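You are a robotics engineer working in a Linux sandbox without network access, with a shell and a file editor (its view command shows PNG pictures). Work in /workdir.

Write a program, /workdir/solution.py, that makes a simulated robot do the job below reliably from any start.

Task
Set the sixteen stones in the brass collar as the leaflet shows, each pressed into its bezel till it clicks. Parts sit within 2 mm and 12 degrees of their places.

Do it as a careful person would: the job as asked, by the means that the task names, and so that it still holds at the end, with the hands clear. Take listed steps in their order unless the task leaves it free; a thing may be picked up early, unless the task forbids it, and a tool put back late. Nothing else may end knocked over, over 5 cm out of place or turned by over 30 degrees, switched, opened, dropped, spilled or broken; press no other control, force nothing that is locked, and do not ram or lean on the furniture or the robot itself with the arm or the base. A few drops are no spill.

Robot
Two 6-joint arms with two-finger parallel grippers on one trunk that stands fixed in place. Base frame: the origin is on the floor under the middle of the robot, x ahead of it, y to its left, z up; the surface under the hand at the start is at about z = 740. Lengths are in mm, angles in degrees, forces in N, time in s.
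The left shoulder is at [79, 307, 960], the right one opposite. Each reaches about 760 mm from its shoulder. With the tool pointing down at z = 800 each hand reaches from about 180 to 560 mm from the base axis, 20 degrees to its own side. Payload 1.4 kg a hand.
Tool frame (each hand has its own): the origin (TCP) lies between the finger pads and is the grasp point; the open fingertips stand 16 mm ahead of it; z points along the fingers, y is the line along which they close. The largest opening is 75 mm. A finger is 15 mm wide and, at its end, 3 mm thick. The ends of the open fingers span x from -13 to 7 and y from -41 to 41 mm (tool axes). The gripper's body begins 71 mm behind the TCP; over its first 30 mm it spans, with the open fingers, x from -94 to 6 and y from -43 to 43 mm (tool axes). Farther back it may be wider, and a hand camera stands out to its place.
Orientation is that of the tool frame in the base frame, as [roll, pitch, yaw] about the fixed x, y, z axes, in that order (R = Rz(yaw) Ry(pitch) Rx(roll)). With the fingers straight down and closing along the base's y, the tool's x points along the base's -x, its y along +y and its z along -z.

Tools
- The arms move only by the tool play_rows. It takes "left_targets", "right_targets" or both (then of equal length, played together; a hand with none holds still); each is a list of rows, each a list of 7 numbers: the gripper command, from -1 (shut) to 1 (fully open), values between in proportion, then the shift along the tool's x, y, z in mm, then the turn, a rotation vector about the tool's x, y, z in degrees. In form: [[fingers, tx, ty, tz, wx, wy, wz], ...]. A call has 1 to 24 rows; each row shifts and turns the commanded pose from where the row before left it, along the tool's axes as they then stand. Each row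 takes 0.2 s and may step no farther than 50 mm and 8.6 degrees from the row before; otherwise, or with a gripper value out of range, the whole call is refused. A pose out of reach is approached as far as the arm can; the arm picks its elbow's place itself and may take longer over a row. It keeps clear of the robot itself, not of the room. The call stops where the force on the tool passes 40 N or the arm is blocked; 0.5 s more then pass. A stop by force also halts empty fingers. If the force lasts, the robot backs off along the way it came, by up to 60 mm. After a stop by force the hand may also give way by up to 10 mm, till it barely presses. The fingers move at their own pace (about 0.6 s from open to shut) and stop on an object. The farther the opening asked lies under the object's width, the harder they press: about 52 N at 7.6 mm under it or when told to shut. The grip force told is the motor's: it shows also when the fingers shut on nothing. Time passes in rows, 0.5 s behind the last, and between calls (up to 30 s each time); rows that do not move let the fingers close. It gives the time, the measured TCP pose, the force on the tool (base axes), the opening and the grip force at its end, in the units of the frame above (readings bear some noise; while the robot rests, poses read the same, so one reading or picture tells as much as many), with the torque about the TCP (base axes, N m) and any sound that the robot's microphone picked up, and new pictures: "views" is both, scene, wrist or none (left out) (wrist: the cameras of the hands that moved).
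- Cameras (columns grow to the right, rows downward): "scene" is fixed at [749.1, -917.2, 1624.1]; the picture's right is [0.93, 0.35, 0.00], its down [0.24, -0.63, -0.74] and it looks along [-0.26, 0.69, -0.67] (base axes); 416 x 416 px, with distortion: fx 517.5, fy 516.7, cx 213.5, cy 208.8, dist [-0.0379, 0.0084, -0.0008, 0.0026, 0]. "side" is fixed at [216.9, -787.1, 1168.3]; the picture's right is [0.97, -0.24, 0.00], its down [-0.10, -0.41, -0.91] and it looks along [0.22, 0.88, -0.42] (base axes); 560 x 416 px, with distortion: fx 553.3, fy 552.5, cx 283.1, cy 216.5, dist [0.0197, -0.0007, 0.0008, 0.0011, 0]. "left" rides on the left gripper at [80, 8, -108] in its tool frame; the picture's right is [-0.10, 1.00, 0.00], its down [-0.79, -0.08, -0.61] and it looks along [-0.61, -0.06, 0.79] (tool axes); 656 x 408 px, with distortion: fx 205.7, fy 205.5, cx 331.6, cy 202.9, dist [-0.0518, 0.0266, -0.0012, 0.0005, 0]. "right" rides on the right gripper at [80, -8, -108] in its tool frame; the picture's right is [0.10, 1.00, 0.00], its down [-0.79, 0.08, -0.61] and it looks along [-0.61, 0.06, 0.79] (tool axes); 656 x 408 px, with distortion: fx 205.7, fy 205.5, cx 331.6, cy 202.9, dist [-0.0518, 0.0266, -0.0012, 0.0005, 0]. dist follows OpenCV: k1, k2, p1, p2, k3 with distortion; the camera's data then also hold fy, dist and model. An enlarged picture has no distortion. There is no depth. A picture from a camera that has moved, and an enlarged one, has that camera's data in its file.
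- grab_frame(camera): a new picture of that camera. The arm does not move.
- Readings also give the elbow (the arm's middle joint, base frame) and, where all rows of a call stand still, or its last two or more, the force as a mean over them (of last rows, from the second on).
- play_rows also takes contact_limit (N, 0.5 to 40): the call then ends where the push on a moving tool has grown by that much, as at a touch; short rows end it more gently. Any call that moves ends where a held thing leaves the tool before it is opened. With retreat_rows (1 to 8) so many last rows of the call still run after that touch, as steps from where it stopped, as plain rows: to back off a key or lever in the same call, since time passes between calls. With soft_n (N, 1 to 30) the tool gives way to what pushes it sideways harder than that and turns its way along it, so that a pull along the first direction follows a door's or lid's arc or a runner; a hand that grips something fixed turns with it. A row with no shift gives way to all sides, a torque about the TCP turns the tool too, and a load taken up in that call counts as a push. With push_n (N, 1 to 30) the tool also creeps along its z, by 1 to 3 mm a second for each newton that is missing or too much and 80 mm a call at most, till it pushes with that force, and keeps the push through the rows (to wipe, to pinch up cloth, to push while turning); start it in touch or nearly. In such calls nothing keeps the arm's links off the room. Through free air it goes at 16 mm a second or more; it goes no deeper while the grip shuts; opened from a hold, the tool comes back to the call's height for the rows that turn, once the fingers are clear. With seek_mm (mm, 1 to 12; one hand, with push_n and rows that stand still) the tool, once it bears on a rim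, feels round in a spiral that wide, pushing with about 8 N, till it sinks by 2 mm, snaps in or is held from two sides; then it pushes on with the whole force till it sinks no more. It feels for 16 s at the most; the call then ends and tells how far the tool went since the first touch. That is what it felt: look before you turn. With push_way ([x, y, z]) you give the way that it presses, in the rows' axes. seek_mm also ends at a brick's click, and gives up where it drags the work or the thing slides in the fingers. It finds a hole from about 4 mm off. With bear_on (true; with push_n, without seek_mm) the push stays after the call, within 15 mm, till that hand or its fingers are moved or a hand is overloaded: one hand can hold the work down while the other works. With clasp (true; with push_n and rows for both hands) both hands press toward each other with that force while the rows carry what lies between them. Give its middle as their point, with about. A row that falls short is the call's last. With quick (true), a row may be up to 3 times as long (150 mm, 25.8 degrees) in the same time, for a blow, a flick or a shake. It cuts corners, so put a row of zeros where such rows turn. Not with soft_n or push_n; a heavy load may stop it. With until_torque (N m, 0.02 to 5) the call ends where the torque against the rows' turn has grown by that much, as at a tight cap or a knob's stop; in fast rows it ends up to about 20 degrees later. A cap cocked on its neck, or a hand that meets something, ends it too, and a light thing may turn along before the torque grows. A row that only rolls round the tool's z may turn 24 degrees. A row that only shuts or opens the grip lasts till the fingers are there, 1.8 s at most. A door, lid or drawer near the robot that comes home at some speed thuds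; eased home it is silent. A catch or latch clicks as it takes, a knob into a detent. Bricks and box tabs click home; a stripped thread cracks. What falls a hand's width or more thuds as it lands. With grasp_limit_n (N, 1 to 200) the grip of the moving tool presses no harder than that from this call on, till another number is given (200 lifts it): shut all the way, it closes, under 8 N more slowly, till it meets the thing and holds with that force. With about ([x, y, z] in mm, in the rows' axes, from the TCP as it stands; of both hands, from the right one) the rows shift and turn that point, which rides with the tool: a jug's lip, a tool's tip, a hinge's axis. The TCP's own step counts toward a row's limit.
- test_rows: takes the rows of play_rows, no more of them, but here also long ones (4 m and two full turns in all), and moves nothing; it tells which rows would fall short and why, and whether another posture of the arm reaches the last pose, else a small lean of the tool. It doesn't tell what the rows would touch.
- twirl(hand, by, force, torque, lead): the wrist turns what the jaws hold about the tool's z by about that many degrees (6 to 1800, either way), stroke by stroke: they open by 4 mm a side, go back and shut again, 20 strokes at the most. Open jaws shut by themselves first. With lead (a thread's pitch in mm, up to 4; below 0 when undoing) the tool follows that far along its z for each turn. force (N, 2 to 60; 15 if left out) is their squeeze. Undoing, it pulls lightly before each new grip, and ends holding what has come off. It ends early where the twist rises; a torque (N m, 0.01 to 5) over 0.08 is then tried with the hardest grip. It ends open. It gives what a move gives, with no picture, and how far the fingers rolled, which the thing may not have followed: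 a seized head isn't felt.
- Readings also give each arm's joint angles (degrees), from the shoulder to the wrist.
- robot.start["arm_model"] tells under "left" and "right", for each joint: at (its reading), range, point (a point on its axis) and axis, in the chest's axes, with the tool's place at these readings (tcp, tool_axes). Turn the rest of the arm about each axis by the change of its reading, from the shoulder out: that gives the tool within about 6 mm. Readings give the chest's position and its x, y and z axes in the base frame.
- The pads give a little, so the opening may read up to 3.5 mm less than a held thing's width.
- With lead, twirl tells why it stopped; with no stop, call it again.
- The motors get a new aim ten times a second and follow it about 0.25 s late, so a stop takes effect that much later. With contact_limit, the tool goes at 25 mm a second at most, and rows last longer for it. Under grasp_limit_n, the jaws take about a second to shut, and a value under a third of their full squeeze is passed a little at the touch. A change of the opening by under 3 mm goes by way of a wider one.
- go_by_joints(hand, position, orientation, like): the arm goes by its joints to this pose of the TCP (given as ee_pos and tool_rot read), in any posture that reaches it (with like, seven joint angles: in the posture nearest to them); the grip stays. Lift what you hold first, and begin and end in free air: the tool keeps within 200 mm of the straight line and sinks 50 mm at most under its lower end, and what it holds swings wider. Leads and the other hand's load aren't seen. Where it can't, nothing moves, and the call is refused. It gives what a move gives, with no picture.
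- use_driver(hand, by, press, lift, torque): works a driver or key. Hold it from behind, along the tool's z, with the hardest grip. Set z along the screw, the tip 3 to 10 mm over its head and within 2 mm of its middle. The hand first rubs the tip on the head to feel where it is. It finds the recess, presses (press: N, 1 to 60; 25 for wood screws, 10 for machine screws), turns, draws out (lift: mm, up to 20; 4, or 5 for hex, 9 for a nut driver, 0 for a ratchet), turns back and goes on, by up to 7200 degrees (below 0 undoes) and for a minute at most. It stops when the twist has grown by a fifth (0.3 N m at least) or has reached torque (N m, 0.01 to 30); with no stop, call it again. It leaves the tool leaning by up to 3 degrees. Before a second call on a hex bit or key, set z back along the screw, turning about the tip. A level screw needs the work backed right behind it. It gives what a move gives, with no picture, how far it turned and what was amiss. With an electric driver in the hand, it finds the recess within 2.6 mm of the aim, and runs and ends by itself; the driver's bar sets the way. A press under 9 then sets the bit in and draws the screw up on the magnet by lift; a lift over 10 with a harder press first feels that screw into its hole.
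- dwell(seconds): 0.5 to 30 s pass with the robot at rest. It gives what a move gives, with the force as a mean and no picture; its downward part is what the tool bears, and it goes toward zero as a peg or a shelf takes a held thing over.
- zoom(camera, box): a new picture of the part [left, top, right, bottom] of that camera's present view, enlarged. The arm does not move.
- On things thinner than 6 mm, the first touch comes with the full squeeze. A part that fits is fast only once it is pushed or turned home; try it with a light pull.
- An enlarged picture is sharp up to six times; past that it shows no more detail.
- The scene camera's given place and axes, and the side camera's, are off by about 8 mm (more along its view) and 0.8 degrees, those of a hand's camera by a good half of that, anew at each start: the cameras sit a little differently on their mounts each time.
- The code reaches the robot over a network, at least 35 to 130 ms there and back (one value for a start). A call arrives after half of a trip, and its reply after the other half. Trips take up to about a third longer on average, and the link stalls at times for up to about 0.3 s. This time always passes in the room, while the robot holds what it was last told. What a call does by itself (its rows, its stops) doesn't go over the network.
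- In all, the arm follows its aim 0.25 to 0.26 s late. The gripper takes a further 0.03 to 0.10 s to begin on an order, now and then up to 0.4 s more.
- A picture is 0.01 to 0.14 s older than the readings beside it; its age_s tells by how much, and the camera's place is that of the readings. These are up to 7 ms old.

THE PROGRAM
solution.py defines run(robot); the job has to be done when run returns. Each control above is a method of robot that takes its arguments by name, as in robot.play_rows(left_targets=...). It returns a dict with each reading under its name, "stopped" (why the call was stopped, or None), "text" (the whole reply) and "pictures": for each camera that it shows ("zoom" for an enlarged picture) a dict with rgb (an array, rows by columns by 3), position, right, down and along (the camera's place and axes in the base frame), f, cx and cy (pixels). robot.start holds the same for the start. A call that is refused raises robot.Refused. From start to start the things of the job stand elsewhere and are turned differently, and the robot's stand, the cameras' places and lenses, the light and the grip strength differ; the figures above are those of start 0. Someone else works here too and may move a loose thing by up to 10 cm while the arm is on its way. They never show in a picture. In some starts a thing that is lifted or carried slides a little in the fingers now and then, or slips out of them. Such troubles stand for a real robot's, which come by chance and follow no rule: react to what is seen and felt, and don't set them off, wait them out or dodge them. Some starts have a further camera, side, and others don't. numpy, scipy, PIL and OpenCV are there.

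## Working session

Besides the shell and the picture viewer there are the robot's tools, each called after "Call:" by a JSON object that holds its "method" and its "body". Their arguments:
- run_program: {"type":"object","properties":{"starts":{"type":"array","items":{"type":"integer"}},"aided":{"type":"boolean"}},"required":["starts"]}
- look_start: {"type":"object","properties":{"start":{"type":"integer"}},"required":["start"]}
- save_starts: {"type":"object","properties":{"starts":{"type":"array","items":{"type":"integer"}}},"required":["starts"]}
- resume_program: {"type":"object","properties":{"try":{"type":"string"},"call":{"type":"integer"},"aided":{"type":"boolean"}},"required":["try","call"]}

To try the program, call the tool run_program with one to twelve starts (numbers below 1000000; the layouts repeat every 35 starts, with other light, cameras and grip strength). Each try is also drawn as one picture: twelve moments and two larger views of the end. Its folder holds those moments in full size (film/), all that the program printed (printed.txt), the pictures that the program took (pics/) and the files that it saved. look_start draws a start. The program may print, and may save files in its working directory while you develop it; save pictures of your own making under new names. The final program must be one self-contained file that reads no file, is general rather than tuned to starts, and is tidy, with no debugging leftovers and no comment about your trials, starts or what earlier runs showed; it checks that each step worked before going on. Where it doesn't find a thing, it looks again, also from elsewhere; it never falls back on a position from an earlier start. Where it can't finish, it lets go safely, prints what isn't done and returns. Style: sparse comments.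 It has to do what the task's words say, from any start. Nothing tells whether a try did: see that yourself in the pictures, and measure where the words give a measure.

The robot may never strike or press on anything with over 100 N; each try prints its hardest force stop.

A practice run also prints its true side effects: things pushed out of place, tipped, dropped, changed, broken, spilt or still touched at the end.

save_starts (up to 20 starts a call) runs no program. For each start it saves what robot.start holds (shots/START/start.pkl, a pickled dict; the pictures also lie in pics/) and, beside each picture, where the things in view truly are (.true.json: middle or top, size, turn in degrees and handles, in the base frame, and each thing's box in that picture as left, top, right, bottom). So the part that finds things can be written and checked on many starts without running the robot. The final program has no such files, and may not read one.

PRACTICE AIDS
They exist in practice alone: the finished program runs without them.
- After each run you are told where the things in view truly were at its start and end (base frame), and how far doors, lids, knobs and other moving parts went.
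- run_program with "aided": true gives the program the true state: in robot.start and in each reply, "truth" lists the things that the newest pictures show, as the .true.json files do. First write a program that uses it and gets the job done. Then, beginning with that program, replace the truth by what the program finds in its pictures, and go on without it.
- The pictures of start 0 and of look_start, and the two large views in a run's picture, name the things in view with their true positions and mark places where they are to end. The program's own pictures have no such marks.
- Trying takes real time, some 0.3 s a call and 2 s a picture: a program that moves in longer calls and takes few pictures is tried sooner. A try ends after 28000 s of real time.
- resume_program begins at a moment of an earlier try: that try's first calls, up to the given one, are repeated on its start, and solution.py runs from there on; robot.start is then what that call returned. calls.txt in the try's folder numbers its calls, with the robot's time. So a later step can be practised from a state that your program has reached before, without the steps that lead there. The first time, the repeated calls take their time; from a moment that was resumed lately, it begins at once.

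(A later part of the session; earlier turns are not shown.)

View /workdir/tmp/a.png

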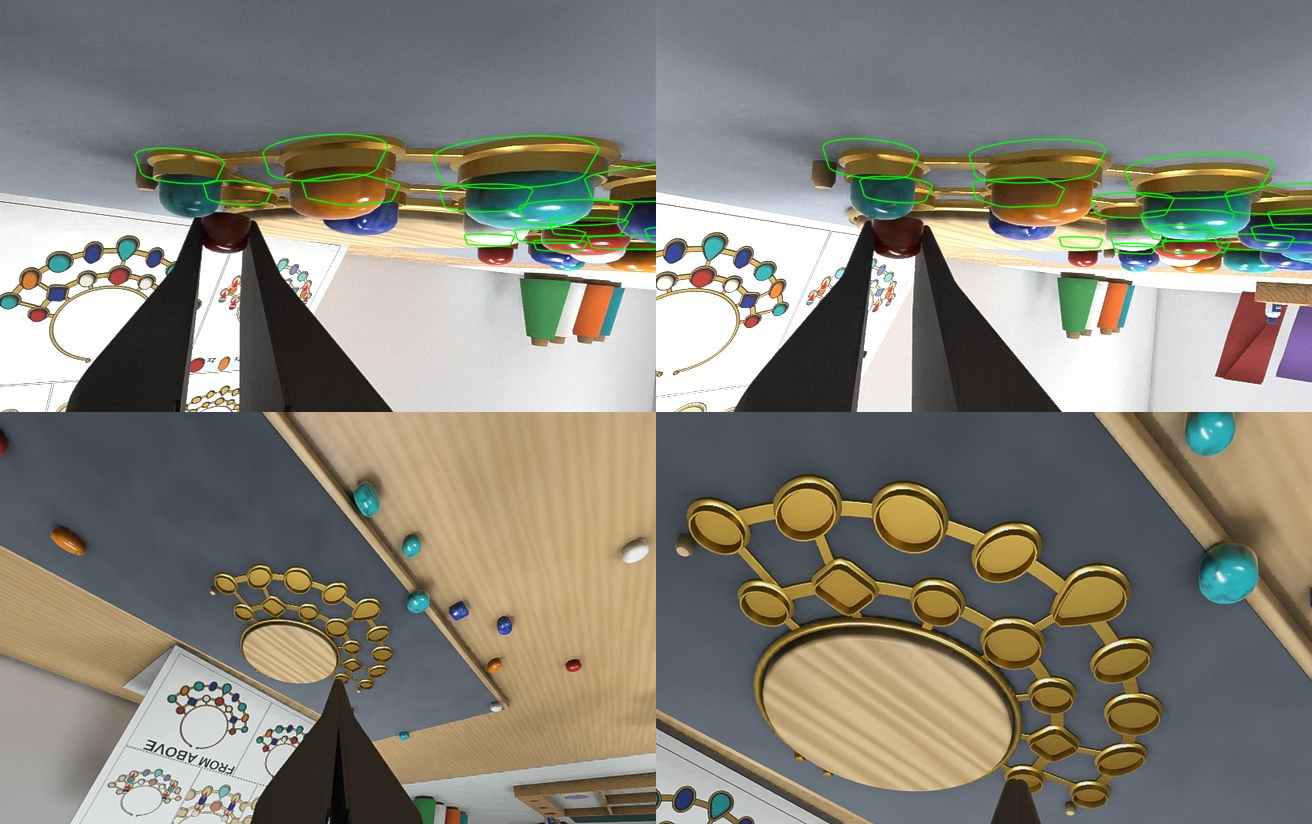

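```bash
cd /workdir && ls && wc -l src/*.py && cat src/a_model.py src/b_vision.py
```

```text
__pycache__
bias.py
build.py
callno.py
data
dev.py
devlib.py
ed.py
exp.py
lg.sh
mk.sh
pic.py
pics
runs
sh.py
shots
solution.py
src
st.py
start0
tmp
tools_sheet.py
  231 src/a_model.py
  175 src/b_vision.py
  277 src/bb_stones.py
  241 src/c_arm.py
  105 src/d_setup.py
  206 src/e_plan.py
  441 src/f_job.py
 1676 total
"""Sets the sixteen stones in the brass collar.

Places are given in the collar's frame: the origin is the middle of its ring on the
board, x leads away from the robot, z is up. A hand's frame has the tool's axes and its
origin between the fingertips, at their corner on the camera's side.
"""
import itertools
from dataclasses import dataclass

import cv2
import numpy as np
from scipy.optimize import approx_fprime, least_squares
from scipy.spatial.transform import Rotation
from scipy.special import softmax


# ---------------------------------------------------------------- geometry

def rot(vector):
    vector = np.array(vector, float)
    return Rotation.from_rotvec(vector.reshape(-1, 3), degrees=True).as_matrix().reshape(*vector.shape, 3)


def rot_about(axis, degrees):
    return rot(np.multiply.outer(degrees, np.eye(3)[axis]))


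def rotvec(rotation):
    return Rotation.from_matrix(rotation).as_rotvec(degrees=True)


def frame(rotation=np.eye(3), position=(0, 0, 0)):
    rotation, position = np.asarray(rotation), np.asarray(position)
    pose = np.zeros(np.broadcast_shapes(rotation.shape[:-2], position.shape[:-1]) + (4, 4))
    pose[..., :3, :3], pose[..., :3, 3], pose[..., 3, 3] = rotation, position, 1
    return pose


def raised(pose, height):
    return frame(position=(0, 0, height)) @ pose


def nudged(pose, step, pivot):
    """The pose shifted by step[:3] and turned by step[3:6] about a point."""
    turn = rot(step[3:6])
    return frame(turn, pivot + step[:3] - turn @ pivot) @ pose


def apply(pose, points):
    return points @ np.swapaxes(pose[..., :3, :3], -1, -2) + pose[..., None, :3, 3]


def circle(count):
    angles = np.arange(count) * 2 * np.pi / count
    return np.c_[np.cos(angles), np.sin(angles)]


def grid(*axes):
    return np.array(list(itertools.product(*axes)), float)


def unit(vectors):
    return vectors / np.linalg.norm(vectors, axis=-1, keepdims=True)


def pointing(heading, tilt):
    """Fingers down, camera looking along the heading, tips led forward by the tilt."""
    return rot_about(2, heading) @ rot_about(1, 180 - np.asarray(tilt))


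def azimuth(vectors):
    return np.degrees(np.arctan2(vectors[..., 1], vectors[..., 0]))


def wrapped(degrees, period=360):
    return (degrees + period / 2) % period - period / 2


def tilt_of(pose):
    return np.degrees(np.arccos(np.clip(pose[..., 2, 2], -1, 1)))


def flattened(pose):
    return frame(rot_about(2, azimuth(pose[..., :3, 0])), pose[..., :3, 3])


def on_board(pose, point):
    """The pose laid flat on the board, so that a point of it keeps its place as seen from above."""
    flat = flattened(pose)
    flat[:3, 3] = (flat[:3, 3] + apply(pose - flat, point)[0]) * [1, 1, 0]
    return flat


inv = np.linalg.inv
norm = np.linalg.norm


# ---------------------------------------------------------------- the kit

TABLE = -12.0
BOARD = np.array([[-165.0, -290.0], [95.0, 290.0]])
AREA = np.array([[-400.0, -450.0], [150.0, 450.0]])
EASEL = np.array([[100.0, -215.0], [400.0, 215.0]])
HALF_HEIGHT = 6.0
FLOOR, RIM = 1.5, 5.0
SYMMETRY = {'small': 0, 'large': 0, 'oval': 180, 'square': 90, 'teardrop': 360}
NORMALS = circle(48)


def level_at(points, margin=0.0):
    """Height of the table, or of the board, under points."""
    within = (points[..., :2] > BOARD[0] - margin) & (points[..., :2] < BOARD[1] + margin)
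    return np.where(within.all(-1), 0, TABLE)


def outline(shape, margin=0.0):
    if shape == 'oval':
        points = NORMALS * np.square([10.8, 7]) / norm(NORMALS * [10.8, 7], axis=1, keepdims=True)
    elif shape == 'square':
        points = np.sign(NORMALS @ [[1, 1e-3], [-1e-3, 1]]) * 5 + NORMALS * 2.5
    elif shape == 'teardrop':
        belly, point = NORMALS * 9.55 - [3.95, 0], np.where(NORMALS[:, 1:] > 0, [13.45, 1.5], [13.45, -1.5])
        points = np.where(((belly - point) * NORMALS).sum(1, keepdims=True) > 0, belly, point)
    else:
        points = NORMALS * (10 if shape == 'large' else 7.5)
    return points + NORMALS * margin


def stacked(*rings):
    return np.vstack([np.c_[ring, np.full(len(ring), z)] for ring, z in rings])


def stone_body(shape):
    wall = outline(shape)
    dome = [(wall * np.cos(angle), 7.9 + 4.3 * np.sin(angle)) for angle in np.radians([0, 19, 37, 55, 75])]
    return stacked((outline(shape, -1), 0), (wall, 1.1), *dome) - [0, 0, HALF_HEIGHT]


BODY = {shape: stone_body(shape) for shape in SYMMETRY}


def on_arc(radius, degrees):
    return radius * np.array([-np.cos(np.radians(degrees)), np.sin(np.radians(degrees))])


class Bezel:
    def __init__(self, shape, colour, radius, degrees):
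        self.shape, self.colour, self.place = shape, colour, on_arc(radius, degrees)
        self.name = f'{shape} {colour} stone at {degrees} degrees'
        self.seat = frame(position=[*self.place, FLOOR + HALF_HEIGHT])
        self.cup = stacked((outline(shape, 3.25) + self.place, 1), (outline(shape, 1.7) + self.place, RIM))


LEAFLET = (
    (('teardrop', 'teal', 116.5, [0]), ('large', 'red', 78, [0])),
    (('oval', 'blue', 112.5, [18, -18]), ('small', 'white', 78, [26, -26])),
    (('large', 'teal', 112.5, [36, -36]), ('square', 'blue', 78, [52, -52])),
    (('small', 'teal', 112.5, [72, -72]), ('oval', 'orange', 112.5, [54, -54]),
     ('small', 'red', 78, [78, -78])),
)
STEPS = [[Bezel(shape, colour, radius, angle) for shape, colour, radius, angles in step for angle in angles]
         for step in LEAFLET]
BEZELS = sum(STEPS, [])
CUPS = [bezel.cup for bezel in BEZELS]
SHAPES = {bezel.colour: sorted({other.shape for other in BEZELS if other.colour == bezel.colour}) for bezel in BEZELS}
COLLAR_MIDDLE = np.array([-70.0, 0.0, 0.0])


def collar_links():
    def strip(start, end, width):
        side = unit(end - start)[::-1] * [-width / 2, width / 2]
        corners = np.array([start + side, end + side, end - side, start - side])
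        return stacked((corners, 0), (corners, 1.2))

    links = [strip(on_arc(r, a), on_arc(r, a + 6), 6.4)
             for r, span in ((78, 78), (112.5, 72)) for a in range(-span, span, 6)]
    links += [strip(on_arc(60, a), on_arc(78, a), 4.4) for a in range(-78, 79, 26)]
    links += [strip(on_arc(78, a), on_arc(112.5, a), 4.4) for a in (-72, -54, 0, 54, 72)]
    return links + [stacked((NORMALS * 62, 0), (NORMALS * 62, 4), (NORMALS * 57, 10))]


LINKS = collar_links()


# ---------------------------------------------------------------- the robot's build

TIP = np.array([7.0, 0.0, 16.0])
WRIST = np.array([44.0, 0.0, 166.0])
SHOULDER, UPPER_ARM, FOREARM, WRIST_LINK, ELBOW_SET = 20.0, 264.0, 252.2, 74.1, 13.75
# depth behind the tip, width and thickness of a finger
FINGER = np.array([[0, 12, 3], [16, 27, 7.5], [40, 50, 26], [87, 101, 26]])


def forward(angles):
    """Tool pose in the frame of the arm's foot."""
    base, shoulder, elbow, wrist, yaw, roll = np.moveaxis(angles, -1, 0)
    pitch = 180 - shoulder - elbow - wrist
    slopes = np.radians(np.stack([shoulder, shoulder + elbow - ELBOW_SET, 180 - pitch], -1))
    lengths = [UPPER_ARM, FOREARM, WRIST_LINK]
    centre = np.stack([SHOULDER + np.sin(slopes) @ lengths, 0 * base, np.cos(slopes) @ lengths], -1)
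    rotation = rot_about(1, -pitch) @ rot_about(0, yaw) @ rot_about(1, 180) @ rot_about(2, roll)
    return frame(rot_about(2, base)) @ frame(rotation, centre + rotation @ WRIST)


def inverse(tool):
    """Joint angles for tool poses, and the reach that is left."""
    centre = tool[..., :3, 3] - tool[..., :3, :3] @ WRIST
    base = np.degrees(np.arctan2(centre[..., 1], centre[..., 0]))
    axes = rot_about(2, -base) @ tool[..., :3, :3]
    pitch = np.arctan2(axes[..., 0, 2], -axes[..., 2, 2])
    yaw = np.arcsin(np.clip(axes[..., 1, 2], -1, 1))
    roll = np.arctan2(axes[..., 1, 0], axes[..., 1, 1])
    out = norm(centre[..., :2], axis=-1) - SHOULDER - WRIST_LINK * np.sin(pitch)
    up = centre[..., 2] + WRIST_LINK * np.cos(pitch)
    span = np.hypot(out, up)
    bend = np.arccos(np.clip((span ** 2 - UPPER_ARM ** 2 - FOREARM ** 2) / (2 * UPPER_ARM * FOREARM), -1, 1))
    shoulder = np.arctan2(out, up) - np.arctan2(FOREARM * np.sin(bend), UPPER_ARM + FOREARM * np.cos(bend))
    angles = np.degrees(np.stack([np.radians(base), shoulder, bend, np.pi - pitch - shoulder - bend, yaw, roll], -1))
    return angles + [0, 0, ELBOW_SET, -ELBOW_SET, 0, 0], UPPER_ARM + FOREARM - span


def finger_pieces(gap):
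    return [np.array([[-x, sign * (gap / 2 + y), -depth]
                      for depth, width, thickness in FINGER[i:i + 2] for x in (0, width) for y in (0, thickness)])
            for sign in (1, -1) for i in range(len(FINGER) - 1)]


GRIPPER_BODY = grid((-110, -55, -15), (-45, -22, 0, 22, 45), (-80, -120))
CAMERA_BOX = grid((-12, 0, 12), (-23, -8, 8, 23), (-23, -11, 0)) @ rot_about(1, -37.5).T + [73, 0, -124]
WRIST_BOX = grid((-95, -10), (-40, 40), (-205,))
OUTERMOST = np.vstack([GRIPPER_BODY[[0, 1, 8, 9, 21, 29]], CAMERA_BOX[[0, 9, 24, 26, 33, 35]], WRIST_BOX])


# ---------------------------------------------------------------- pictures

DETAIL = 7.0


def camera_pose(picture):
    axes = np.column_stack([picture['right'], picture['down'], picture['along']])
    return frame(Rotation.from_matrix(axes).as_matrix(), picture['position'])


class View:
    """An undistorted picture with its camera's pose and the solids that hide parts of it."""

    def __init__(self, picture, pose, screens=()):
        self.rgb, self.f, self.pose = picture['rgb'], picture['f'], pose
        self.centre = np.array([picture['cx'], picture['cy']])
        self.hidden = self.cover(screens)

    def project(self, points, pose=None):
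        pose = self.pose if pose is None else pose
        local = (points - pose[:3, 3]) @ pose[:3, :3]
        return local[..., :2] / np.maximum(local[..., 2:], 5) * self.f + self.centre

    def rays(self, pixels):
        flat = (np.asarray(pixels, float) - self.centre) / self.f
        return unit(np.concatenate([flat, np.ones_like(flat[..., :1])], -1) @ self.pose[:3, :3].T)

    def on_level(self, pixels, z):
        rays = self.rays(pixels)
        return self.pose[:3, 3] + rays * (z - self.pose[2, 3]) / np.minimum(rays[..., 2:], -1e-3)

    def scale(self, point):
        return self.f / ((point - self.pose[:3, 3]) @ self.pose[:3, 2])

    def cover(self, solids):
        mask = np.zeros(self.rgb.shape[:2], np.uint8)
        for solid in solids:
            fill_hull(mask, self.project(solid), 1)
        return mask

    def closeup(self, point, span, relief=None):
        """What the camera would show, at DETAIL pixels to the millimetre, if it faced the point."""
        along = unit(point - self.pose[:3, 3])
        right = unit(np.cross(along, [0, 1e-3, 1]))
        size, distance = int(span * DETAIL), norm(point - self.pose[:3, 3])
        lens = {'rgb': np.zeros((size, size, 3)), 'f': DETAIL * distance, 'cx': size / 2, 'cy': size / 2}
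        near = View(lens, frame(np.column_stack([right, np.cross(along, right), along]), self.pose[:3, 3]))
        rays = near.rays(np.stack(np.meshgrid(range(size), range(size)), -1))
        pixels = self.project(self.pose[:3, 3] + 100 * rays)
        near.rgb, near.hidden = sample(self.rgb, pixels), sample(self.hidden, pixels, 1)
        if relief:
            near.hidden |= relief.screens(self.pose[:3, 3], rays, point)
        return near


def fill_hull(image, pixels, value):
    hull = cv2.convexHull(pixels.astype(np.float32))
    cv2.fillConvexPoly(image, np.round(hull * 8).astype(np.int32), float(value), shift=3)


def sample(image, pixels, outside=None):
    border = {'borderMode': cv2.BORDER_REPLICATE} if outside is None else {'borderValue': outside}
    return cv2.remap(image, pixels.astype(np.float32), None, cv2.INTER_LINEAR, **border)


def blurred(image, sigma):
    return cv2.GaussianBlur(image.astype(np.float32), (0, 0), sigma)


def disc(size):
    return cv2.getStructuringElement(cv2.MORPH_ELLIPSE, (int(size) | 1,) * 2)


def peaks(slopes, offsets):
    """Where each row of slopes is highest, between its samples, and how high."""
    rows = np.arange(len(slopes))
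    best = slopes[:, 1:-1].argmax(1) + 1
    before, top, after = (slopes[rows, best + step] for step in (-1, 0, 1))
    between = np.clip((before - after) / np.minimum(2 * (before - 2 * top + after), -1e-6), -1, 1)
    return offsets[best] + between * (offsets[1] - offsets[0]), top


def brassiness(rgb):
    smooth = blurred(rgb, .8)
    return (smooth[..., 0] - smooth[..., 2]) / (smooth[..., 0] + smooth[..., 2] + 30)


def find_collar(view, guess, spread, turns):
    """Best match of the collar's plan round a guessed pose: the score and the pose."""
    pitch, half = 1.5, 150
    axis = np.arange(-half - spread, half + spread, pitch)
    ground = np.stack([*np.meshgrid(axis, axis), np.full((len(axis),) * 2, 2.0)], -1)
    pixels = view.project(apply(guess, ground))
    plan = np.clip(sample(brassiness(view.rgb), pixels, 0), 0, .25)
    best = (-1, guess)
    for turn in turns:
        pattern = np.zeros((int(2 * half / pitch),) * 2, np.float32)
        for solid in CUPS + LINKS:
            fill_hull(pattern, ((solid @ rot_about(2, turn).T)[:, :2] + half) / pitch, 1)
        _, score, _, corner = cv2.minMaxLoc(cv2.matchTemplate(plan, blurred(pattern, 1), cv2.TM_CCOEFF_NORMED))
        if score > best[0]:
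            best = score, guess @ frame(rot_about(2, turn), [*(np.array(corner) * pitch - spread), 0])
    return best


def align_to_collar(view, slack, stones=(), least=40, firmness=.1):
    """Corrects the view's pose by the bezels' edges; returns their middle, or None if they don't fit."""
    brass = blurred(view.rgb, .8) @ np.float32([2, 0, -1.5]) / 400
    blocked = cv2.dilate(view.hidden | view.cover(stones), np.ones((7, 7), np.uint8)).astype(np.float32)
    start = view.pose
    if slack > 1:
        pad = int(slack * view.scale(COLLAR_MIDDLE)) + 2
        shape = view.cover(CUPS + LINKS)
        pattern = blurred(shape, 2) - blurred(shape, 10)
        seen = np.clip(brassiness(view.rgb), 0, .25)
        seen = cv2.copyMakeBorder((seen - blurred(seen, 10)) * (1 - blocked), *[pad] * 4, cv2.BORDER_CONSTANT)
        u, v = np.array(cv2.minMaxLoc(cv2.matchTemplate(seen, pattern, cv2.TM_CCORR))[3]) - pad
        middle = (np.array(view.rgb.shape[1::-1]) / 2)
        now, then = view.rays([middle + [u, v], middle])
        view.pose = nudged(view.pose, np.r_[0, 0, 0, np.degrees(np.cross(now, then))], view.pose[:3, 3])
    for reach in (10, 7, 5, 3, 3) if slack > 10 else (6, 3, 3):
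        points, pixels, normals = [], [], []
        for cup in CUPS:
            flat = view.project(cup).astype(np.float32)
            rim = cv2.convexHull(flat, returnPoints=False)[:, 0]
            along = np.roll(flat[rim], -1, 0) - np.roll(flat[rim], 1, 0) + 1e-6
            points.append(cup[rim]), pixels.append(flat[rim]), normals.append(unit(along[:, ::-1] * [1, -1]))
        points, pixels, normals = map(np.vstack, (points, pixels, normals))
        offsets = np.arange(-reach, reach + .1, .5)
        lines = pixels[:, None] + normals[:, None] * offsets[:, None]
        across = sample(brass, lines)
        found, strength = peaks(across[:, :-2] - across[:, 2:], offsets[1:-1])
        metal = sample(view.cover(CUPS + LINKS).astype(np.float32), lines[:, offsets > 2])
        good = (strength > .03) & (metal.max(1) < .5) & (sample(blocked, lines, 1).max(1) == 0)
        if good.sum() < least:
            break
        points, normals, edges = points[good], normals[good], (pixels + normals * found[:, None])[good]
        middle = points.mean(0)

        def misfit(step):
            pose = nudged(view.pose, step, middle)
            gaps = ((view.project(points, pose) - edges) * normals).sum(1)
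            change = pose @ inv(start)
            return np.r_[np.arcsinh(gaps * 9 / reach) * reach / 9,
                         firmness * (apply(change, middle)[0] - middle) / 5, firmness * rotvec(change[:3, :3])]

        fit = least_squares(misfit, np.zeros(6), max_nfev=12)
        view.pose = nudged(view.pose, fit.x, middle)
    else:
        view.quality = good.sum(), np.median(np.abs(fit.fun))  #D
        if np.median(np.abs(fit.fun)) < .45:
            return middle
    view.pose = start
    return None


def finger_ends(view):
    """The fingertips' outer edges on the plane of their near faces, for a view posed in the hand's frame."""
    light = blurred(view.rgb.max(2), .7)
    dark = light < (np.percentile(light, 30) + np.percentile(light, 1)) / 2
    _, labels = cv2.connectedComponents(dark.astype(np.uint8))
    widths = np.bincount(labels[-1])[1:]
    if (widths > 30).sum() < 2:
        return None
    eye, faces = view.pose[:3, 3], []
    for label in np.argsort(widths)[-2:] + 1:
        rays = view.rays(np.argwhere(labels == label)[:, ::-1])
        faces.append(eye - rays * eye[0] / rays[:, :1])
    ends = []
    for face, outer in zip(sorted(faces, key=lambda face: face[:, 1].mean()), (6, 94)):
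        top = np.sort(face[:, 2])[-4:].mean()
        ends.append([0, np.percentile(face[face[:, 2] > top - 2.5, 1], outer), top])
    return np.array(ends)
```

```bash
cd /workdir && cat src/c_arm.py src/d_setup.py
```

```text
# ---------------------------------------------------------------- an arm

# joint offsets, shift and turn of the collar, shift and turn of the camera on its mount
ERROR_SIZES = np.array([1, 1, 1, 3, 3, 3, 30, 30, 3, 3, 6, 6, 6, .5, .5, .5])
SHAKE = np.array([.35, 1, -1, 1, 1, 1])
# degrees that the joints give way for a newton pressed down, by the lever in millimetres
GIVE = np.degrees(1e-3 / np.array([80, 80, 80, 16, 16, 16]))


class Arm:
    def __init__(self, robot, side, collar):
        self.robot, self.side = robot, side
        self.sign = 1 if side == 'left' else -1
        self.foot = frame(position=np.array(robot.start['chest position']) + [60, 300 * self.sign, 0])
        self.collar, self.sightings, self.clicks, self.drift = collar, [], 0, np.zeros(3)
        self.take_reading(robot.start)
        self.aim = self.reading
        self.gap = self.reply[side + '_finger_gap']
        self.lens = robot.start['pictures'][side]
        self.given_mount = inv(self.foot @ self.aim) @ camera_pose(self.lens)
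        self.tip_seen = apply(inv(self.given_mount), TIP)[0]
        self.adopt(np.zeros(len(ERROR_SIZES)))

    # -- what the readings mean

    def model(self, errors):
        world = inv(self.collar @ frame(rot_about(2, errors[9]), errors[6:9])) @ self.foot
        mount = frame(position=errors[10:13]) @ self.given_mount @ frame(rot(errors[13:16]))
        return errors[:6], world, mount

    def adopt(self, errors):
        self.errors = errors
        self.offsets, self.world, self.mount = self.model(errors)
        self.tip = frame(position=apply(self.mount, self.tip_seen)[0])
        self.eye = inv(self.tip) @ self.mount

    def assume(self, collar):
        self.collar = collar
        self.adopt(self.errors)

    def learn(self, view, middle):
        """Refits the joint and camera errors, given a view whose pose the collar has shown."""
        self.sightings.append((view.angles, view.pose, middle))
        angles, poses, middles = map(np.array, zip(*self.sightings))
        weights = 200 / np.maximum(norm(poses[:, :3, 3] - middles, axis=1, keepdims=True), 200)

        def misfit(errors):
            offsets, world, mount = self.model(errors)
            wrong = world @ forward(angles + offsets) @ mount @ inv(poses)
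            shifts = apply(wrong, middles[:, None])[:, 0] - middles
            return np.r_[(np.c_[shifts, 3 * rotvec(wrong[:, :3, :3])] * weights).ravel() / .7, errors / ERROR_SIZES]

        fit = least_squares(misfit, self.errors, loss='soft_l1', x_scale=ERROR_SIZES, max_nfev=20)
        self.adopt(fit.x)
        self.residual = fit.fun[:-len(ERROR_SIZES)].reshape(-1, 6) * .7 / weights / [1, 1, 1, 3, 3, 3]  #D

    def take_reading(self, reply):
        rotation = Rotation.from_euler('xyz', reply[self.side + '_tool_rot'], degrees=True).as_matrix()
        self.reply, self.reading = reply, inv(self.foot) @ frame(rotation, reply[self.side + '_ee_pos'] + self.drift)
        self.listen(reply)

    def listen(self, reply):
        self.clicks += any(line.startswith('heard') and 'snap' in line for line in reply['text'].splitlines())

    def hand_at(self, angles):
        return self.world @ forward(angles + self.offsets) @ self.tip

    def hand(self):
        return self.hand_at(inverse(self.reading)[0])

    def aimed_hand(self):
        return self.hand_at(inverse(self.aim)[0])

    def joints(self, hand):
        return inverse(inv(self.world) @ hand @ inv(self.tip))[0] - self.offsets

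    def room(self, hand):
        """How far poses keep ahead of the robot's own plate and trunk."""
        x, _, z = np.moveaxis(apply(self.foot @ inv(self.world) @ hand, OUTERMOST), -1, 0)
        return (x - np.interp(z, (860, 900), (172, 125))).min(-1)

    def ease(self, hand):
        """How far poses lie within the arm's limits, in degrees; below 0 they are out of reach."""
        angles, spare = inverse(inv(self.world) @ hand @ inv(self.tip))
        base, _, elbow, wrist, yaw, roll = np.moveaxis(angles - self.offsets, -1, 0)
        limits = [elbow - 34, 160 - elbow, 84 - abs(wrist), 80 - abs(yaw), 113 - abs(roll), 75 - abs(base),
                  self.room(hand) / 3]
        return np.where(spare > 0, np.min(limits, 0), -99)

    def distance(self, hands):
        return np.abs(self.joints(hands) - inverse(self.aim)[0]).max(-1)

    def opening(self):
        return self.reply[self.side + '_finger_gap']

    def has_dropped(self):
        return 'left the tool' in (self.reply['stopped'] or '')

    # -- moving

    def play(self, path, rest=0, **options):
        """Runs through a list of joint angles; tells whether all of it was done."""
        grip, rows = float(np.clip(self.gap / 37.5 - 1, -1, 1)), []
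        for angles in path:
            goal = forward(angles)
            shift, turn = goal[:3, 3] - self.aim[:3, 3], rotvec(self.aim[:3, :3].T @ goal[:3, :3])
            count = int(max(norm(shift) / 49.5, norm(turn) / 8.5)) + 1
            for _ in range(count):
                step = shift @ self.aim[:3, :3] / count
                rows.append([grip, *step.tolist(), *(turn / count).tolist()])
                self.aim = self.aim @ frame(rot(turn / count), step)
        rows += [[grip] + [0.0] * 6] * rest
        for first in range(0, len(rows), 24):
            self.take_reading(self.robot.play_rows(**{self.side + '_targets': rows[first:first + 24]}, **options))
            hear(self)  #D
            if self.reply['stopped'] or 'out of reach' in self.reply['text']:
                log('  stop', self.side, self.reply['stopped'], [x[55:150] for x in self.reply['text'].split('\n') if 'reach' in x])  #D
                self.aim = self.reading
                return False
        return True

    def route(self, hands, pace=1.0):
        """Joint angles, row by row, for a smooth way from the present aim through the poses."""
        corners = [inverse(self.aim)[0]] + [self.joints(hand) for hand in hands]
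        parts, dense = np.linspace(0, 1, 41)[1:], [corners[:1]]
        for start, end in zip(corners, corners[1:]):
            poses = self.hand_at(start + np.outer(parts, end - start))
            first, last = self.hand_at(np.array([start, end]))[:, :3, 3]
            line = first + np.outer(parts, last - first)
            if norm(last - first) < 80 and np.abs(end - start).max() < 25:
                poses[:, :3, 3] = line
            poses[:, 2, 3] = np.maximum(poses[:, 2, 3], line[:, 2])
            poses[:-1, 0, 3] -= np.minimum(self.room(poses[:-1]), 0)
            dense.append(self.joints(poses))
        dense = np.vstack(dense)
        tools = forward(dense)
        steps = inv(tools[:-1]) @ tools[1:]
        cost = np.maximum(norm(steps[:, :3, 3], axis=1) / 45, norm(rotvec(steps[:, :3, :3]), axis=1) / 8)
        done = np.r_[0, np.cumsum(cost + 1e-9)]
        count = int(done[-1] * np.pi / 2 / pace + 2.5)
        marks = done[-1] * (1 - np.cos(np.pi * np.arange(1, count + 1) / count)) / 2
        return np.column_stack([np.interp(marks, done, joint) for joint in dense.T])

    def move(self, *hands, pace=1.0, rest=1, settle=0.0):
        """With settle, a fading shake of that many degrees frees the joints from their friction."""
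        path = list(self.route(hands, pace))
        if settle:
            count = 6 + int(10 * settle)
            path += [path[-1] + SHAKE * settle * (1 - i / count) * (-1) ** i for i in range(count + 1)]
        done = self.play(path, 0 if settle else rest)
        if settle or norm(self.reading[:3, 3] - self.aim[:3, 3]) > 9:
            self.aim = self.reading
        return done

    def travel(self, goal, level=45.0, **options):
        """Up, across and down, with the fingertips at least that high on the way."""
        for ahead in (0, 30):
            here = frame(position=(ahead, 0, ahead / 4)) @ self.aimed_hand()
            ways = [raised(pose, level - pose[2, 3]) for pose in (here, goal) if pose[2, 3] < level - 1]
            if self.move(*[here][:ahead], *ways, goal, **options) or self.distance(goal) < 6 or self.has_dropped():
                return

    def set_gap(self, gap, rest=2, **options):
        self.gap = gap
        return self.play([], rest, **options)

    def levers(self, point):
        """How a point that rides with the hand moves for a degree of each joint."""
        angles = inverse(self.reading)[0] + np.vstack([np.zeros(6), np.eye(6) * .01])
        places = apply(self.hand_at(angles), point)[:, 0]
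        return (places[1:] - places[0]).T / .01

    def steer(self, point, goal, tolerance):
        """Brings a point of the hand to a goal, mostly by the wrist, whose joints stick least."""
        for _ in range(10):
            error = goal - apply(self.hand(), point)[0]
            if norm(error[:2]) < tolerance and abs(error[2]) < 1.8:
                return
            if norm((self.aim - self.reading)[:3, 3]) > 12 or self.has_dropped():
                break
            error[2] -= np.clip(error[2], -.8, .8)
            levers = self.levers(point) * [.15, .5, .1, 1, 1, 0]
            step = levers.T @ np.linalg.solve(levers @ levers.T + np.eye(3) * .05, .7 * error)
            self.play([inverse(self.aim)[0] + step * [.15, .5, .1, 1, 1, 0]])
        log('   steer left', error)  #D

    def bear_down(self, shift, *forces):
        """Shifts the aim, then lays it so far below that the tips press with those forces, one after the other."""
        path = list(self.route([frame(position=shift) @ self.aimed_hand()]))
        give = -np.degrees(self.levers(np.zeros(3))[2]) * GIVE
        return self.play(path + [path[-1] + give * force for force in forces])

    def descend(self, goal, *forces):
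        """Lowers the fingertips to a point in steps, and bears down there; tells whether they have got there."""
        for step in range(4):
            above = self.hand()[2, 3] - goal[2]
            self.steer(np.zeros(3), goal + [0, 0, above], 1.2)
            if step > 1 and above < 8:
                self.bear_down([0, 0, -above], *forces)
                error = self.hand()[:3, 3] - goal
                return norm(error[:2]) < 2.5 and abs(error[2]) < 4
            self.bear_down([0, 0, 4 - above])
        return False

    # -- seeing

    def enlarge(self, local, width):
        """A picture about that many millimetres wide round a point that is given in the camera's frame."""
        size, f = np.array(self.lens['rgb'].shape[1::-1]), self.lens['f']
        box = size * np.clip(width * f / local[2] / size[0], 1 / 6, 1)
        centre = local[:2] / local[2] * f + [self.lens['cx'], self.lens['cy']]
        corner = np.clip(centre - box / 2, 0, size - box)
        reply = self.robot.zoom(camera=self.side, box=[int(v) for v in (*corner, *(corner + box))])
        self.listen(reply)
        note(reply)  #D
        return reply['pictures']['zoom']

    def look(self, target, width):
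        picture = self.enlarge(apply(inv(self.hand() @ self.eye), target)[0], width)
        reading = inv(self.foot) @ camera_pose(picture) @ inv(self.given_mount)
        self.drift, self.reading = self.drift + (reading - self.reading)[:3, 3], reading
        hand = self.hand()
        view = View(picture, hand @ self.eye,
                    [apply(hand, piece) for piece in finger_pieces(self.opening()) + [GRIPPER_BODY]])
        view.angles, view.hand = inverse(self.reading)[0], hand
        return view

    def viewpoints(self, target, distances):
        """Hand poses in reach that show a point clear of the fingers."""
        bearing = azimuth(target - self.world[:3, 3])
        options = grid(np.arange(-100, 101, 20) + bearing, range(-30, 46, 15), (-.6, 0, .6), (.15, .4), distances)
        heading, tilt, aside, ahead, distance = options.T
        rotations = pointing(heading, tilt)
        spot = self.eye[:3, 3] + unit(np.c_[-ahead, aside, np.ones_like(ahead)]) * distance[:, None]
        hands = frame(rotations, target - np.einsum('nij,nj->ni', rotations, spot))
        points = apply(hands, np.vstack(finger_pieces(75) + [GRIPPER_BODY, CAMERA_BOX]))
        clear = (points[..., 2].min(1) > 44) & (points[..., 0].max(1) < 70)
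        own = (hands[:, 0, 3] - self.world[0, 3] > 170) & (self.sign * (hands[:, 1, 3] - self.world[1, 3]) > -420)
        return hands[clear & own & (self.ease(hands) > 3)]


# ---------------------------------------------------------------- getting one's bearings

class Trouble(Exception):
    pass


def beside(arm, ahead, outward, height, heading=0.0, tilt=0.0):
    """A hand pose given from the arm's foot, mirrored for the right arm."""
    pose = frame(pointing(heading * arm.sign, tilt), [ahead, outward * arm.sign, 0])
    pose = arm.world @ pose
    pose[2, 3] = height
    return pose


def park(arm):
    arm.travel(beside(arm, 190, 170, 120, 40), 70)


def calibrate_tips(arm):
    """Finds the fingertips in the camera's frame; two openings give their distance."""
    eye, local = arm.eye[:3, 3], apply(inv(arm.eye), np.array([-2.0, 0, -1]))[0]
    for aside in (100, 30, 170, -40, 230, 65, 135, 0):
        arm.travel(frame(pointing(0, 0), [-300, aside * arm.sign, 45]), 70)
        ends, gaps = [], []
        for gap in (68, 10):
            arm.set_gap(gap, 5)
            ends.append(finger_ends(View(arm.enlarge(local, 115), arm.eye)))
            gaps.append(arm.opening())
        if any(end is None for end in ends):
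            log('tips none')  #D
            continue
        (wide, narrow), middles = np.diff(ends, axis=1)[:, 0], np.mean(ends, 1)
        scale = (gaps[0] - gaps[1]) / (wide[1] - narrow[1])
        log('tips', arm.side, middles.ravel(), scale, wide, narrow * scale - [0, gaps[1], 0])  #D
        if abs(scale - 1) < .3 and norm(middles[0] - middles[1]) < 1 and abs(wide[2]) < 3.5:
            arm.tip_seen = apply(inv(arm.eye), eye + (middles.mean(0) - eye) * scale)[0]
            return arm.adopt(arm.errors)
    raise Trouble(f'the {arm.side} fingertips are not to be made out')


def sight_collar(arm, slack):
    view = arm.look(COLLAR_MIDDLE, 300)
    before = view.pose  #D
    middle = align_to_collar(view, slack, least=150)
    if middle is not None:
        arm.learn(view, middle)
        log(' sight', view.angles, view.quality, apply(view.pose @ inv(before), middle)[0] - middle) if 0 else 0  #D
    else:  #D
        log(' sight failed', view.angles, getattr(view, 'quality', None))  #D
    return middle is not None


def look_down_on(arm, point):
    hands = arm.viewpoints(point, (260, 320, 380))
    if len(hands):
        steepness = unit((hands @ arm.eye)[:, :3, 3] - point)[:, 2]
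        arm.gap = 0
        arm.travel(hands[(steepness - arm.distance(hands) / 900).argmax()], 70, rest=2)


def locate_collar(arm, guess):
    for ahead, outward, heading in ((300, -170, -15), (380, -280, 0), (380, -40, -30), (300, -330, 20)):
        arm.assume(guess)
        arm.travel(beside(arm, ahead, outward, 230, heading, 35), rest=2)
        for _ in range(3):
            score, pose = find_collar(arm.look(COLLAR_MIDDLE, 790), np.eye(4), 220, range(-24, 25, 4))
            log('collar', score, (arm.collar @ pose)[:3, 3], rotvec(pose[:3, :3]))  #D
            if score < .4:
                break
            arm.assume(arm.collar @ pose)
            if sight_collar(arm, 25):
                return
            look_down_on(arm, COLLAR_MIDDLE)
    raise Trouble('the collar is not to be found')


def calibrate_joints(arm):
    """Looks at the collar from postures that differ as much as can be."""
    hands = arm.viewpoints(COLLAR_MIDDLE, (210, 260, 320, 380))
    postures = arm.joints(hands) * [2, 2, 2, 1.5, 2, 1]
    chosen = [0]
    for _ in range(11):
        chosen.append(norm(postures[:, None] - postures[chosen[1:] or chosen], axis=2).min(1).argmax())
    chosen = chosen[1:]
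    while chosen:
        nearest = chosen[arm.distance(hands[chosen]).argmin()]
        chosen.remove(nearest)
        arm.travel(hands[nearest], 70, rest=2)
        sight_collar(arm, 30 if len(arm.sightings) < 5 else 12)
    log('errors', arm.errors, 'rms', np.sqrt((arm.residual ** 2).mean(0)), 'tip', arm.tip[:3, 3] - TIP, 't', arm.reply['time'])  #D
    if len(arm.sightings) < 6:
        raise Trouble(f'the {arm.side} hand sees too little of the collar')


def calibrate(arms):
    guess = arms[0].collar
    park(arms[1])
    for arm in arms:
        locate_collar(arm, guess)
        calibrate_tips(arm)
        calibrate_joints(arm)
        park(arm)
        guess = arm.foot @ inv(arm.world)
```

```bash
cd /workdir && cat src/e_plan.py
```

```text
# ---------------------------------------------------------------- choosing grasps

MARGINS = (0, 1, 2, 3, 5, 7)
TILTS = (-36, -28, -18, -8, 2, 12, 22, 30, 37, 43, 49, 53, 57)
DROP = RIM + 3 - FLOOR
SAFE_REACH = 682.0


class Relief:
    """Heights of all that the hands must keep off, widened by each of the margins."""
    CORNER, SIZE = AREA[0] - 160, (np.ptp(AREA, axis=0) + 320).astype(int)

    def __init__(self, solids):
        heights = np.full(self.SIZE[::-1], TABLE, np.float32)
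        solids = [stacked((grid(*BOARD.T), 0)), stacked((grid(*EASEL.T), 300)), *solids]
        for solid in sorted(solids, key=lambda solid: solid[:, 2].max()):
            fill_hull(heights, solid[:, :2] - self.CORNER, solid[:, 2].max())
        self.maps = np.dstack([cv2.dilate(heights, disc(2 * margin)) for margin in MARGINS])

    def heights(self, points):
        x, y = np.moveaxis(np.clip(points[..., :2] - self.CORNER + .5, 0, self.SIZE - 1).astype(int), -1, 0)
        return self.maps[y, x]

    def crowding(self, points):
        """A cost for each set of points that rises as they come near to something."""
        clear = (points[..., 2:] > self.heights(points) - .6).all(-2)
        return np.array([np.inf, 4, 2.5, 1.5, .8, .25, 0])[clear.sum(-1)]

    def screens(self, eye, rays, place):
        """Which lines of sight meet something before they come to a stone's place."""
        blocked = False
        for height in (level_at(place, 2) if place[2] < 0 else 0) + np.arange(2, 15, 2.0):
            points = eye + rays * (height - eye[..., 2:]) / np.minimum(rays[..., 2:], -1e-3)
            before = ((points - place) * rays)[..., :2].sum(-1) < 0
            blocked = blocked | (before & (self.heights(points)[..., 1] > height))
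        return blocked


def hand_points(narrow, wide):
    """Points of the hand and of the room that its fingers sweep between two openings."""
    depth, across, outward, sign = grid((0, 4, 8, 13, 19, 27), np.linspace(0, 1, 6), (0, .5, 1), (1, -1)).T
    width, thickness = (np.interp(depth, FINGER[:, 0], FINGER[:, i]) for i in (1, 2))
    y = sign * (narrow[:, None] / 2 * (1 - outward) + (wide[:, None] / 2 + thickness) * outward)
    fingers = np.stack(np.broadcast_arrays(-across * width, y, -depth), -1)
    rest = np.vstack([GRIPPER_BODY, CAMERA_BOX])
    return np.concatenate([fingers, np.broadcast_to(rest, (len(y), *rest.shape))], 1)


def heel(tilt):
    """How far the fingertips' other corner lies below the hand's origin."""
    return FINGER[0, 1] * np.sin(np.radians(np.maximum(-tilt, 0)))


def strain(arm, hands):
    """A cost for each pose that rises toward the arm's limits."""
    ease = np.minimum(arm.ease(hands), arm.ease(raised(hands, 25)) + 1)
    return np.where(ease > 1.5, .12 * np.maximum(10 - ease, 0) + (arm.joints(hands)[..., 4] / 50) ** 2, np.inf)


def contacts(stone, across):
    """Where jaws that close along those directions meet a stone: its wall's line, its width and the wobble."""
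    wall, local = outline(stone.shape), across @ stone.pose[:3, :3]
    ways = unit(local[:, :2] + 1e-9)
    one, other = (softmax(sign * ways @ wall.T / .1, axis=1) @ wall for sign in (1, -1))
    skew = np.abs(((one - other) * ways[:, ::-1] * [1, -1]).sum(1))
    lines = np.stack([np.c_[(one + other) / 2, np.full(len(ways), z)] for z in (-4.4, -1.5, 1.4)], 1)
    return apply(stone.pose, lines), np.ptp(stone.solid() @ across.T, axis=0), .5 * skew + 8 * np.abs(local[:, 2])


class Grasps:
    """The best grasp of a stone for each heading and tilt of a hand."""

    def __init__(self, arm, stone, relief):
        first = azimuth(stone.pose[:3, 2 if 25 < tilt_of(stone.pose) < 155 else 0])
        lifts, headroom = ((-1.5, 2.5), 2.5) if stone.vague else ((0, 3.5), 0)
        options = grid(first + np.arange(0, 360, 15), TILTS, range(-4, 13, 2), lifts, (8, 16))
        heading, tilt, ahead, lift, slack = options.T
        rotations = pointing(heading, tilt)
        lines, width, wobble = contacts(stone, rotations[:, :, 1])
        places = lines[:, 1] - rot_about(2, heading)[:, :, 0] * ahead[:, None]
        places[:, 2] = stone.solid()[:, 2].min() + lift + heel(tilt)
        hands = frame(rotations, places)
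        x, _, z = np.moveaxis(apply(inv(hands), lines), -1, 0)
        on_pad = np.clip(np.min([-x, -z, .73 * (FINGER[0, 1] + x - .94 * z)], 0), -1, 4.5).mean(1)
        costs = strain(arm, hands) + wobble + .2 * (width - width.min()) + .5 * (4.5 - on_pad) + .4 * lift
        costs += 1.5 * (slack < 10) + ((tilt - 12) / 25) ** 2 if stone.vague else .5 * (slack < 10)
        for failed in stone.failed_grasps:
            costs += 2.5 * (norm(rotvec(rotations @ failed.T), axis=1) < 25)
        costs[on_pad < 1] = np.inf
        open_ = np.isfinite(costs)
        points = hand_points(width[open_] - 2 * headroom, (width + slack)[open_])
        costs[open_] += relief.crowding(apply(raised(hands[open_], -headroom), points))
        rows = costs.reshape(24 * len(TILTS), -1)
        best = (rows.argmin(1) + np.arange(len(rows)) * rows.shape[1])[np.isfinite(rows.min(1))]
        self.hands, self.costs, self.tilts, self.wobble = hands[best], costs[best], tilt[best], wobble[best]
        self.widths, self.gaps, self.lifts = width[best], (width + slack)[best], lift[best]
        self.arm, self.stone, self.held = arm, stone, inv(self.hands) @ stone.pose

    def plan(self, kind, index, end, cost):
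        return Plan(kind, self.arm, self.stone, self.held[index], end, cost,
                    self.gaps[index], self.widths[index], self.wobble[index], self.lifts[index] == 0)


@dataclass
class Plan:
    """To set, relay or rake a stone: its pose in the hand's frame, and the hand's pose where it lets go."""
    kind: str
    arm: Arm
    stone: Stone
    held: np.ndarray
    end: np.ndarray
    cost: float
    gap: float
    width: float = 0.0
    wobble: float = 0.0
    touches: bool = False


def plan_setting(arm, stone, grasps, relief, seat):
    """How to take an upright stone straight to its bezel, if that can be done."""
    overhangs = stone.place[2] > 0 and (level_at(stone.solid()) < 0).any()
    if tilt_of(stone.pose) > 5 or overhangs or not len(grasps.costs):
        return None
    turns = frame(rot_about(2, np.arange(0, 360, SYMMETRY[stone.shape] or 15)))
    ends = (raised(seat, DROP) @ turns)[None] @ inv(grasps.held)[:, None]
    usable = (grasps.wobble < 1) & ((grasps.tilts < 35) | stone.staged)
    costs = np.where(usable, grasps.costs + ((grasps.tilts - 8) / 25) ** 2, np.inf)[:, None] + strain(arm, ends)
    costs += np.abs(wrapped(azimuth(ends[..., :3, 1]) - 90 - azimuth(COLLAR_MIDDLE + [120, 0, 0] - seat[:3, 3]))) / 90
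    which, turn = np.nonzero(costs < costs.min() + 8)
    if not len(which):
        return None
    points = hand_points(grasps.widths[which], grasps.widths[which] + 9)
    costs = costs[which, turn] + .6 * relief.crowding(apply(raised(ends[which, turn], -1.5), points))
    if np.isfinite(costs).any():
        best = costs.argmin()
        return grasps.plan('set', which[best], ends[which[best], turn[best]], costs[best])


def staging_spots(arm, relief):
    """A few level, free spots that both hands can reach."""
    spots = apply(arm.world @ inv(arm.foot), grid(range(340, 461, 10), range(-140, 141, 10), [0]))
    spots[:, 2] = level_at(spots)
    around = np.vstack([np.c_[circle(24) * radius, np.zeros(24)] for radius in range(0, 50, 7)])
    taken = relief.heights(spots[:, None] + around)[..., 2] != spots[:, 2:]
    room = np.where(taken, norm(around, axis=1), 50).min(1)
    merits = room - .05 * np.abs(norm(spots - arm.world[:3, 3], axis=1) - 420)
    chosen = []
    while len(chosen) < 4 and (not chosen or merits.max() > 30):
        chosen.append(spots[merits.argmax()])
        merits[norm(spots - chosen[-1], axis=1) < 50] = -99
    return chosen


def plan_put_down(arm, held, shape, relief):
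    """For each hold, the cost and the hand's pose that leave a stone most upright and easy to take again."""
    heading, tilt = grid(range(0, 360, 15), TILTS[:-1]).T
    lifts = np.outer(heel(tilt), [0, 0, 1])
    ends = np.array([frame(pointing(heading, tilt), spot + lifts) for spot in staging_spots(arm, relief)])
    points = hand_points(np.full(1, 12.0), np.full(1, 36.0))[0]
    costs = strain(arm, ends) + np.minimum(relief.crowding(apply(ends, points)), 60)
    extremes = costs.reshape(len(ends), 24, -1)[..., [0, -2]].sum(-1)
    next_flip = np.repeat(np.minimum(extremes, 8), len(TILTS) - 1)
    usable = np.isfinite(costs.ravel())
    ends, costs, next_flip = ends.reshape(-1, 4, 4)[usable], costs.ravel()[usable], next_flip[usable]
    poses = ends[None] @ held[:, None]
    leans = tilt_of(poses)
    falls = (poses[..., 2, :3] @ BODY[shape][::5].T).min(-1) + poses[..., 2, 3] - level_at(ends[:, :3, 3])
    turns = np.abs(wrapped(azimuth(poses[..., :3, 0]), SYMMETRY[shape] or 1e-6))
    costs = costs + np.interp(leans, (0, 25, 45, 82, 95, 180), (0, 2, 10, 10, 12, 26)) + .25 * np.maximum(falls, 0)
    costs += np.where(leans < 45, turns / 25, next_flip / 2)
    return costs.min(1), ends[costs.argmin(1)]


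def plan_relay(arm, stone, grasps, relief):
    """How to move a stone to a handy spot, where it can be grasped anew."""
    if not len(grasps.costs):
        return None
    costs, ends = plan_put_down(arm, grasps.held, stone.shape, relief)
    best = (costs + grasps.costs).argmin()
    return grasps.plan('relay', best, ends[best], costs[best] + grasps.costs[best])


def plan_rake(arm, stone, relief):
    """How to draw a stone nearer and onto free ground, with the flat side of the shut fingers."""
    outward, solid = unit((stone.place - arm.world[:3, 3]) * [1, 1, 0]), stone.solid()
    heading, tilt, roll = grid(azimuth(outward) + np.arange(-45, 46, 5), range(14, 63, 4), range(-70, 71, 10)).T
    rotations = pointing(heading, tilt) @ rot_about(2, roll)
    faces, across, along = np.moveaxis(rotations, -1, 0)
    ways, level = unit(faces * [1, 1, 0]), solid[:, 2].min()
    back = (faces @ (stone.place - solid).T).max(1) / (faces * ways).sum(1) + 3
    down = (stone.place[2] - level - FINGER[0, 2] * abs(across[:, 2])) / -along[:, 2]
    hands = frame(rotations, stone.place - ways * back[:, None] + along * down[:, None])
    costs = 8 * ways @ outward + tilt / 40 + abs(roll) / 50
    for failed in stone.failed_grasps:
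        costs += 1.5 * (norm(rotvec(rotations @ failed.T), axis=1) < 12)
    points, ring = hand_points(np.zeros(1), np.zeros(1))[0], np.c_[circle(24) * 13, np.zeros(24)]
    for length in (0, 15, 30, 45):
        ends = frame(position=length * ways) @ hands
        ground = relief.heights(stone.place + length * ways[:, None] + ring)
        costs += 10 * (ground > level + 3).mean((1, 2)) + (strain(arm, ends) + relief.crowding(apply(ends, points))) / 4
        costs[level_at(ends[:, :3, 3], -4) < level - 3] = np.inf
    best = costs.argmin()
    if np.isfinite(costs[best]):
        return Plan('rake', arm, stone, inv(hands[best]) @ stone.pose, ends[best], costs[best], gap=0, touches=True)
```

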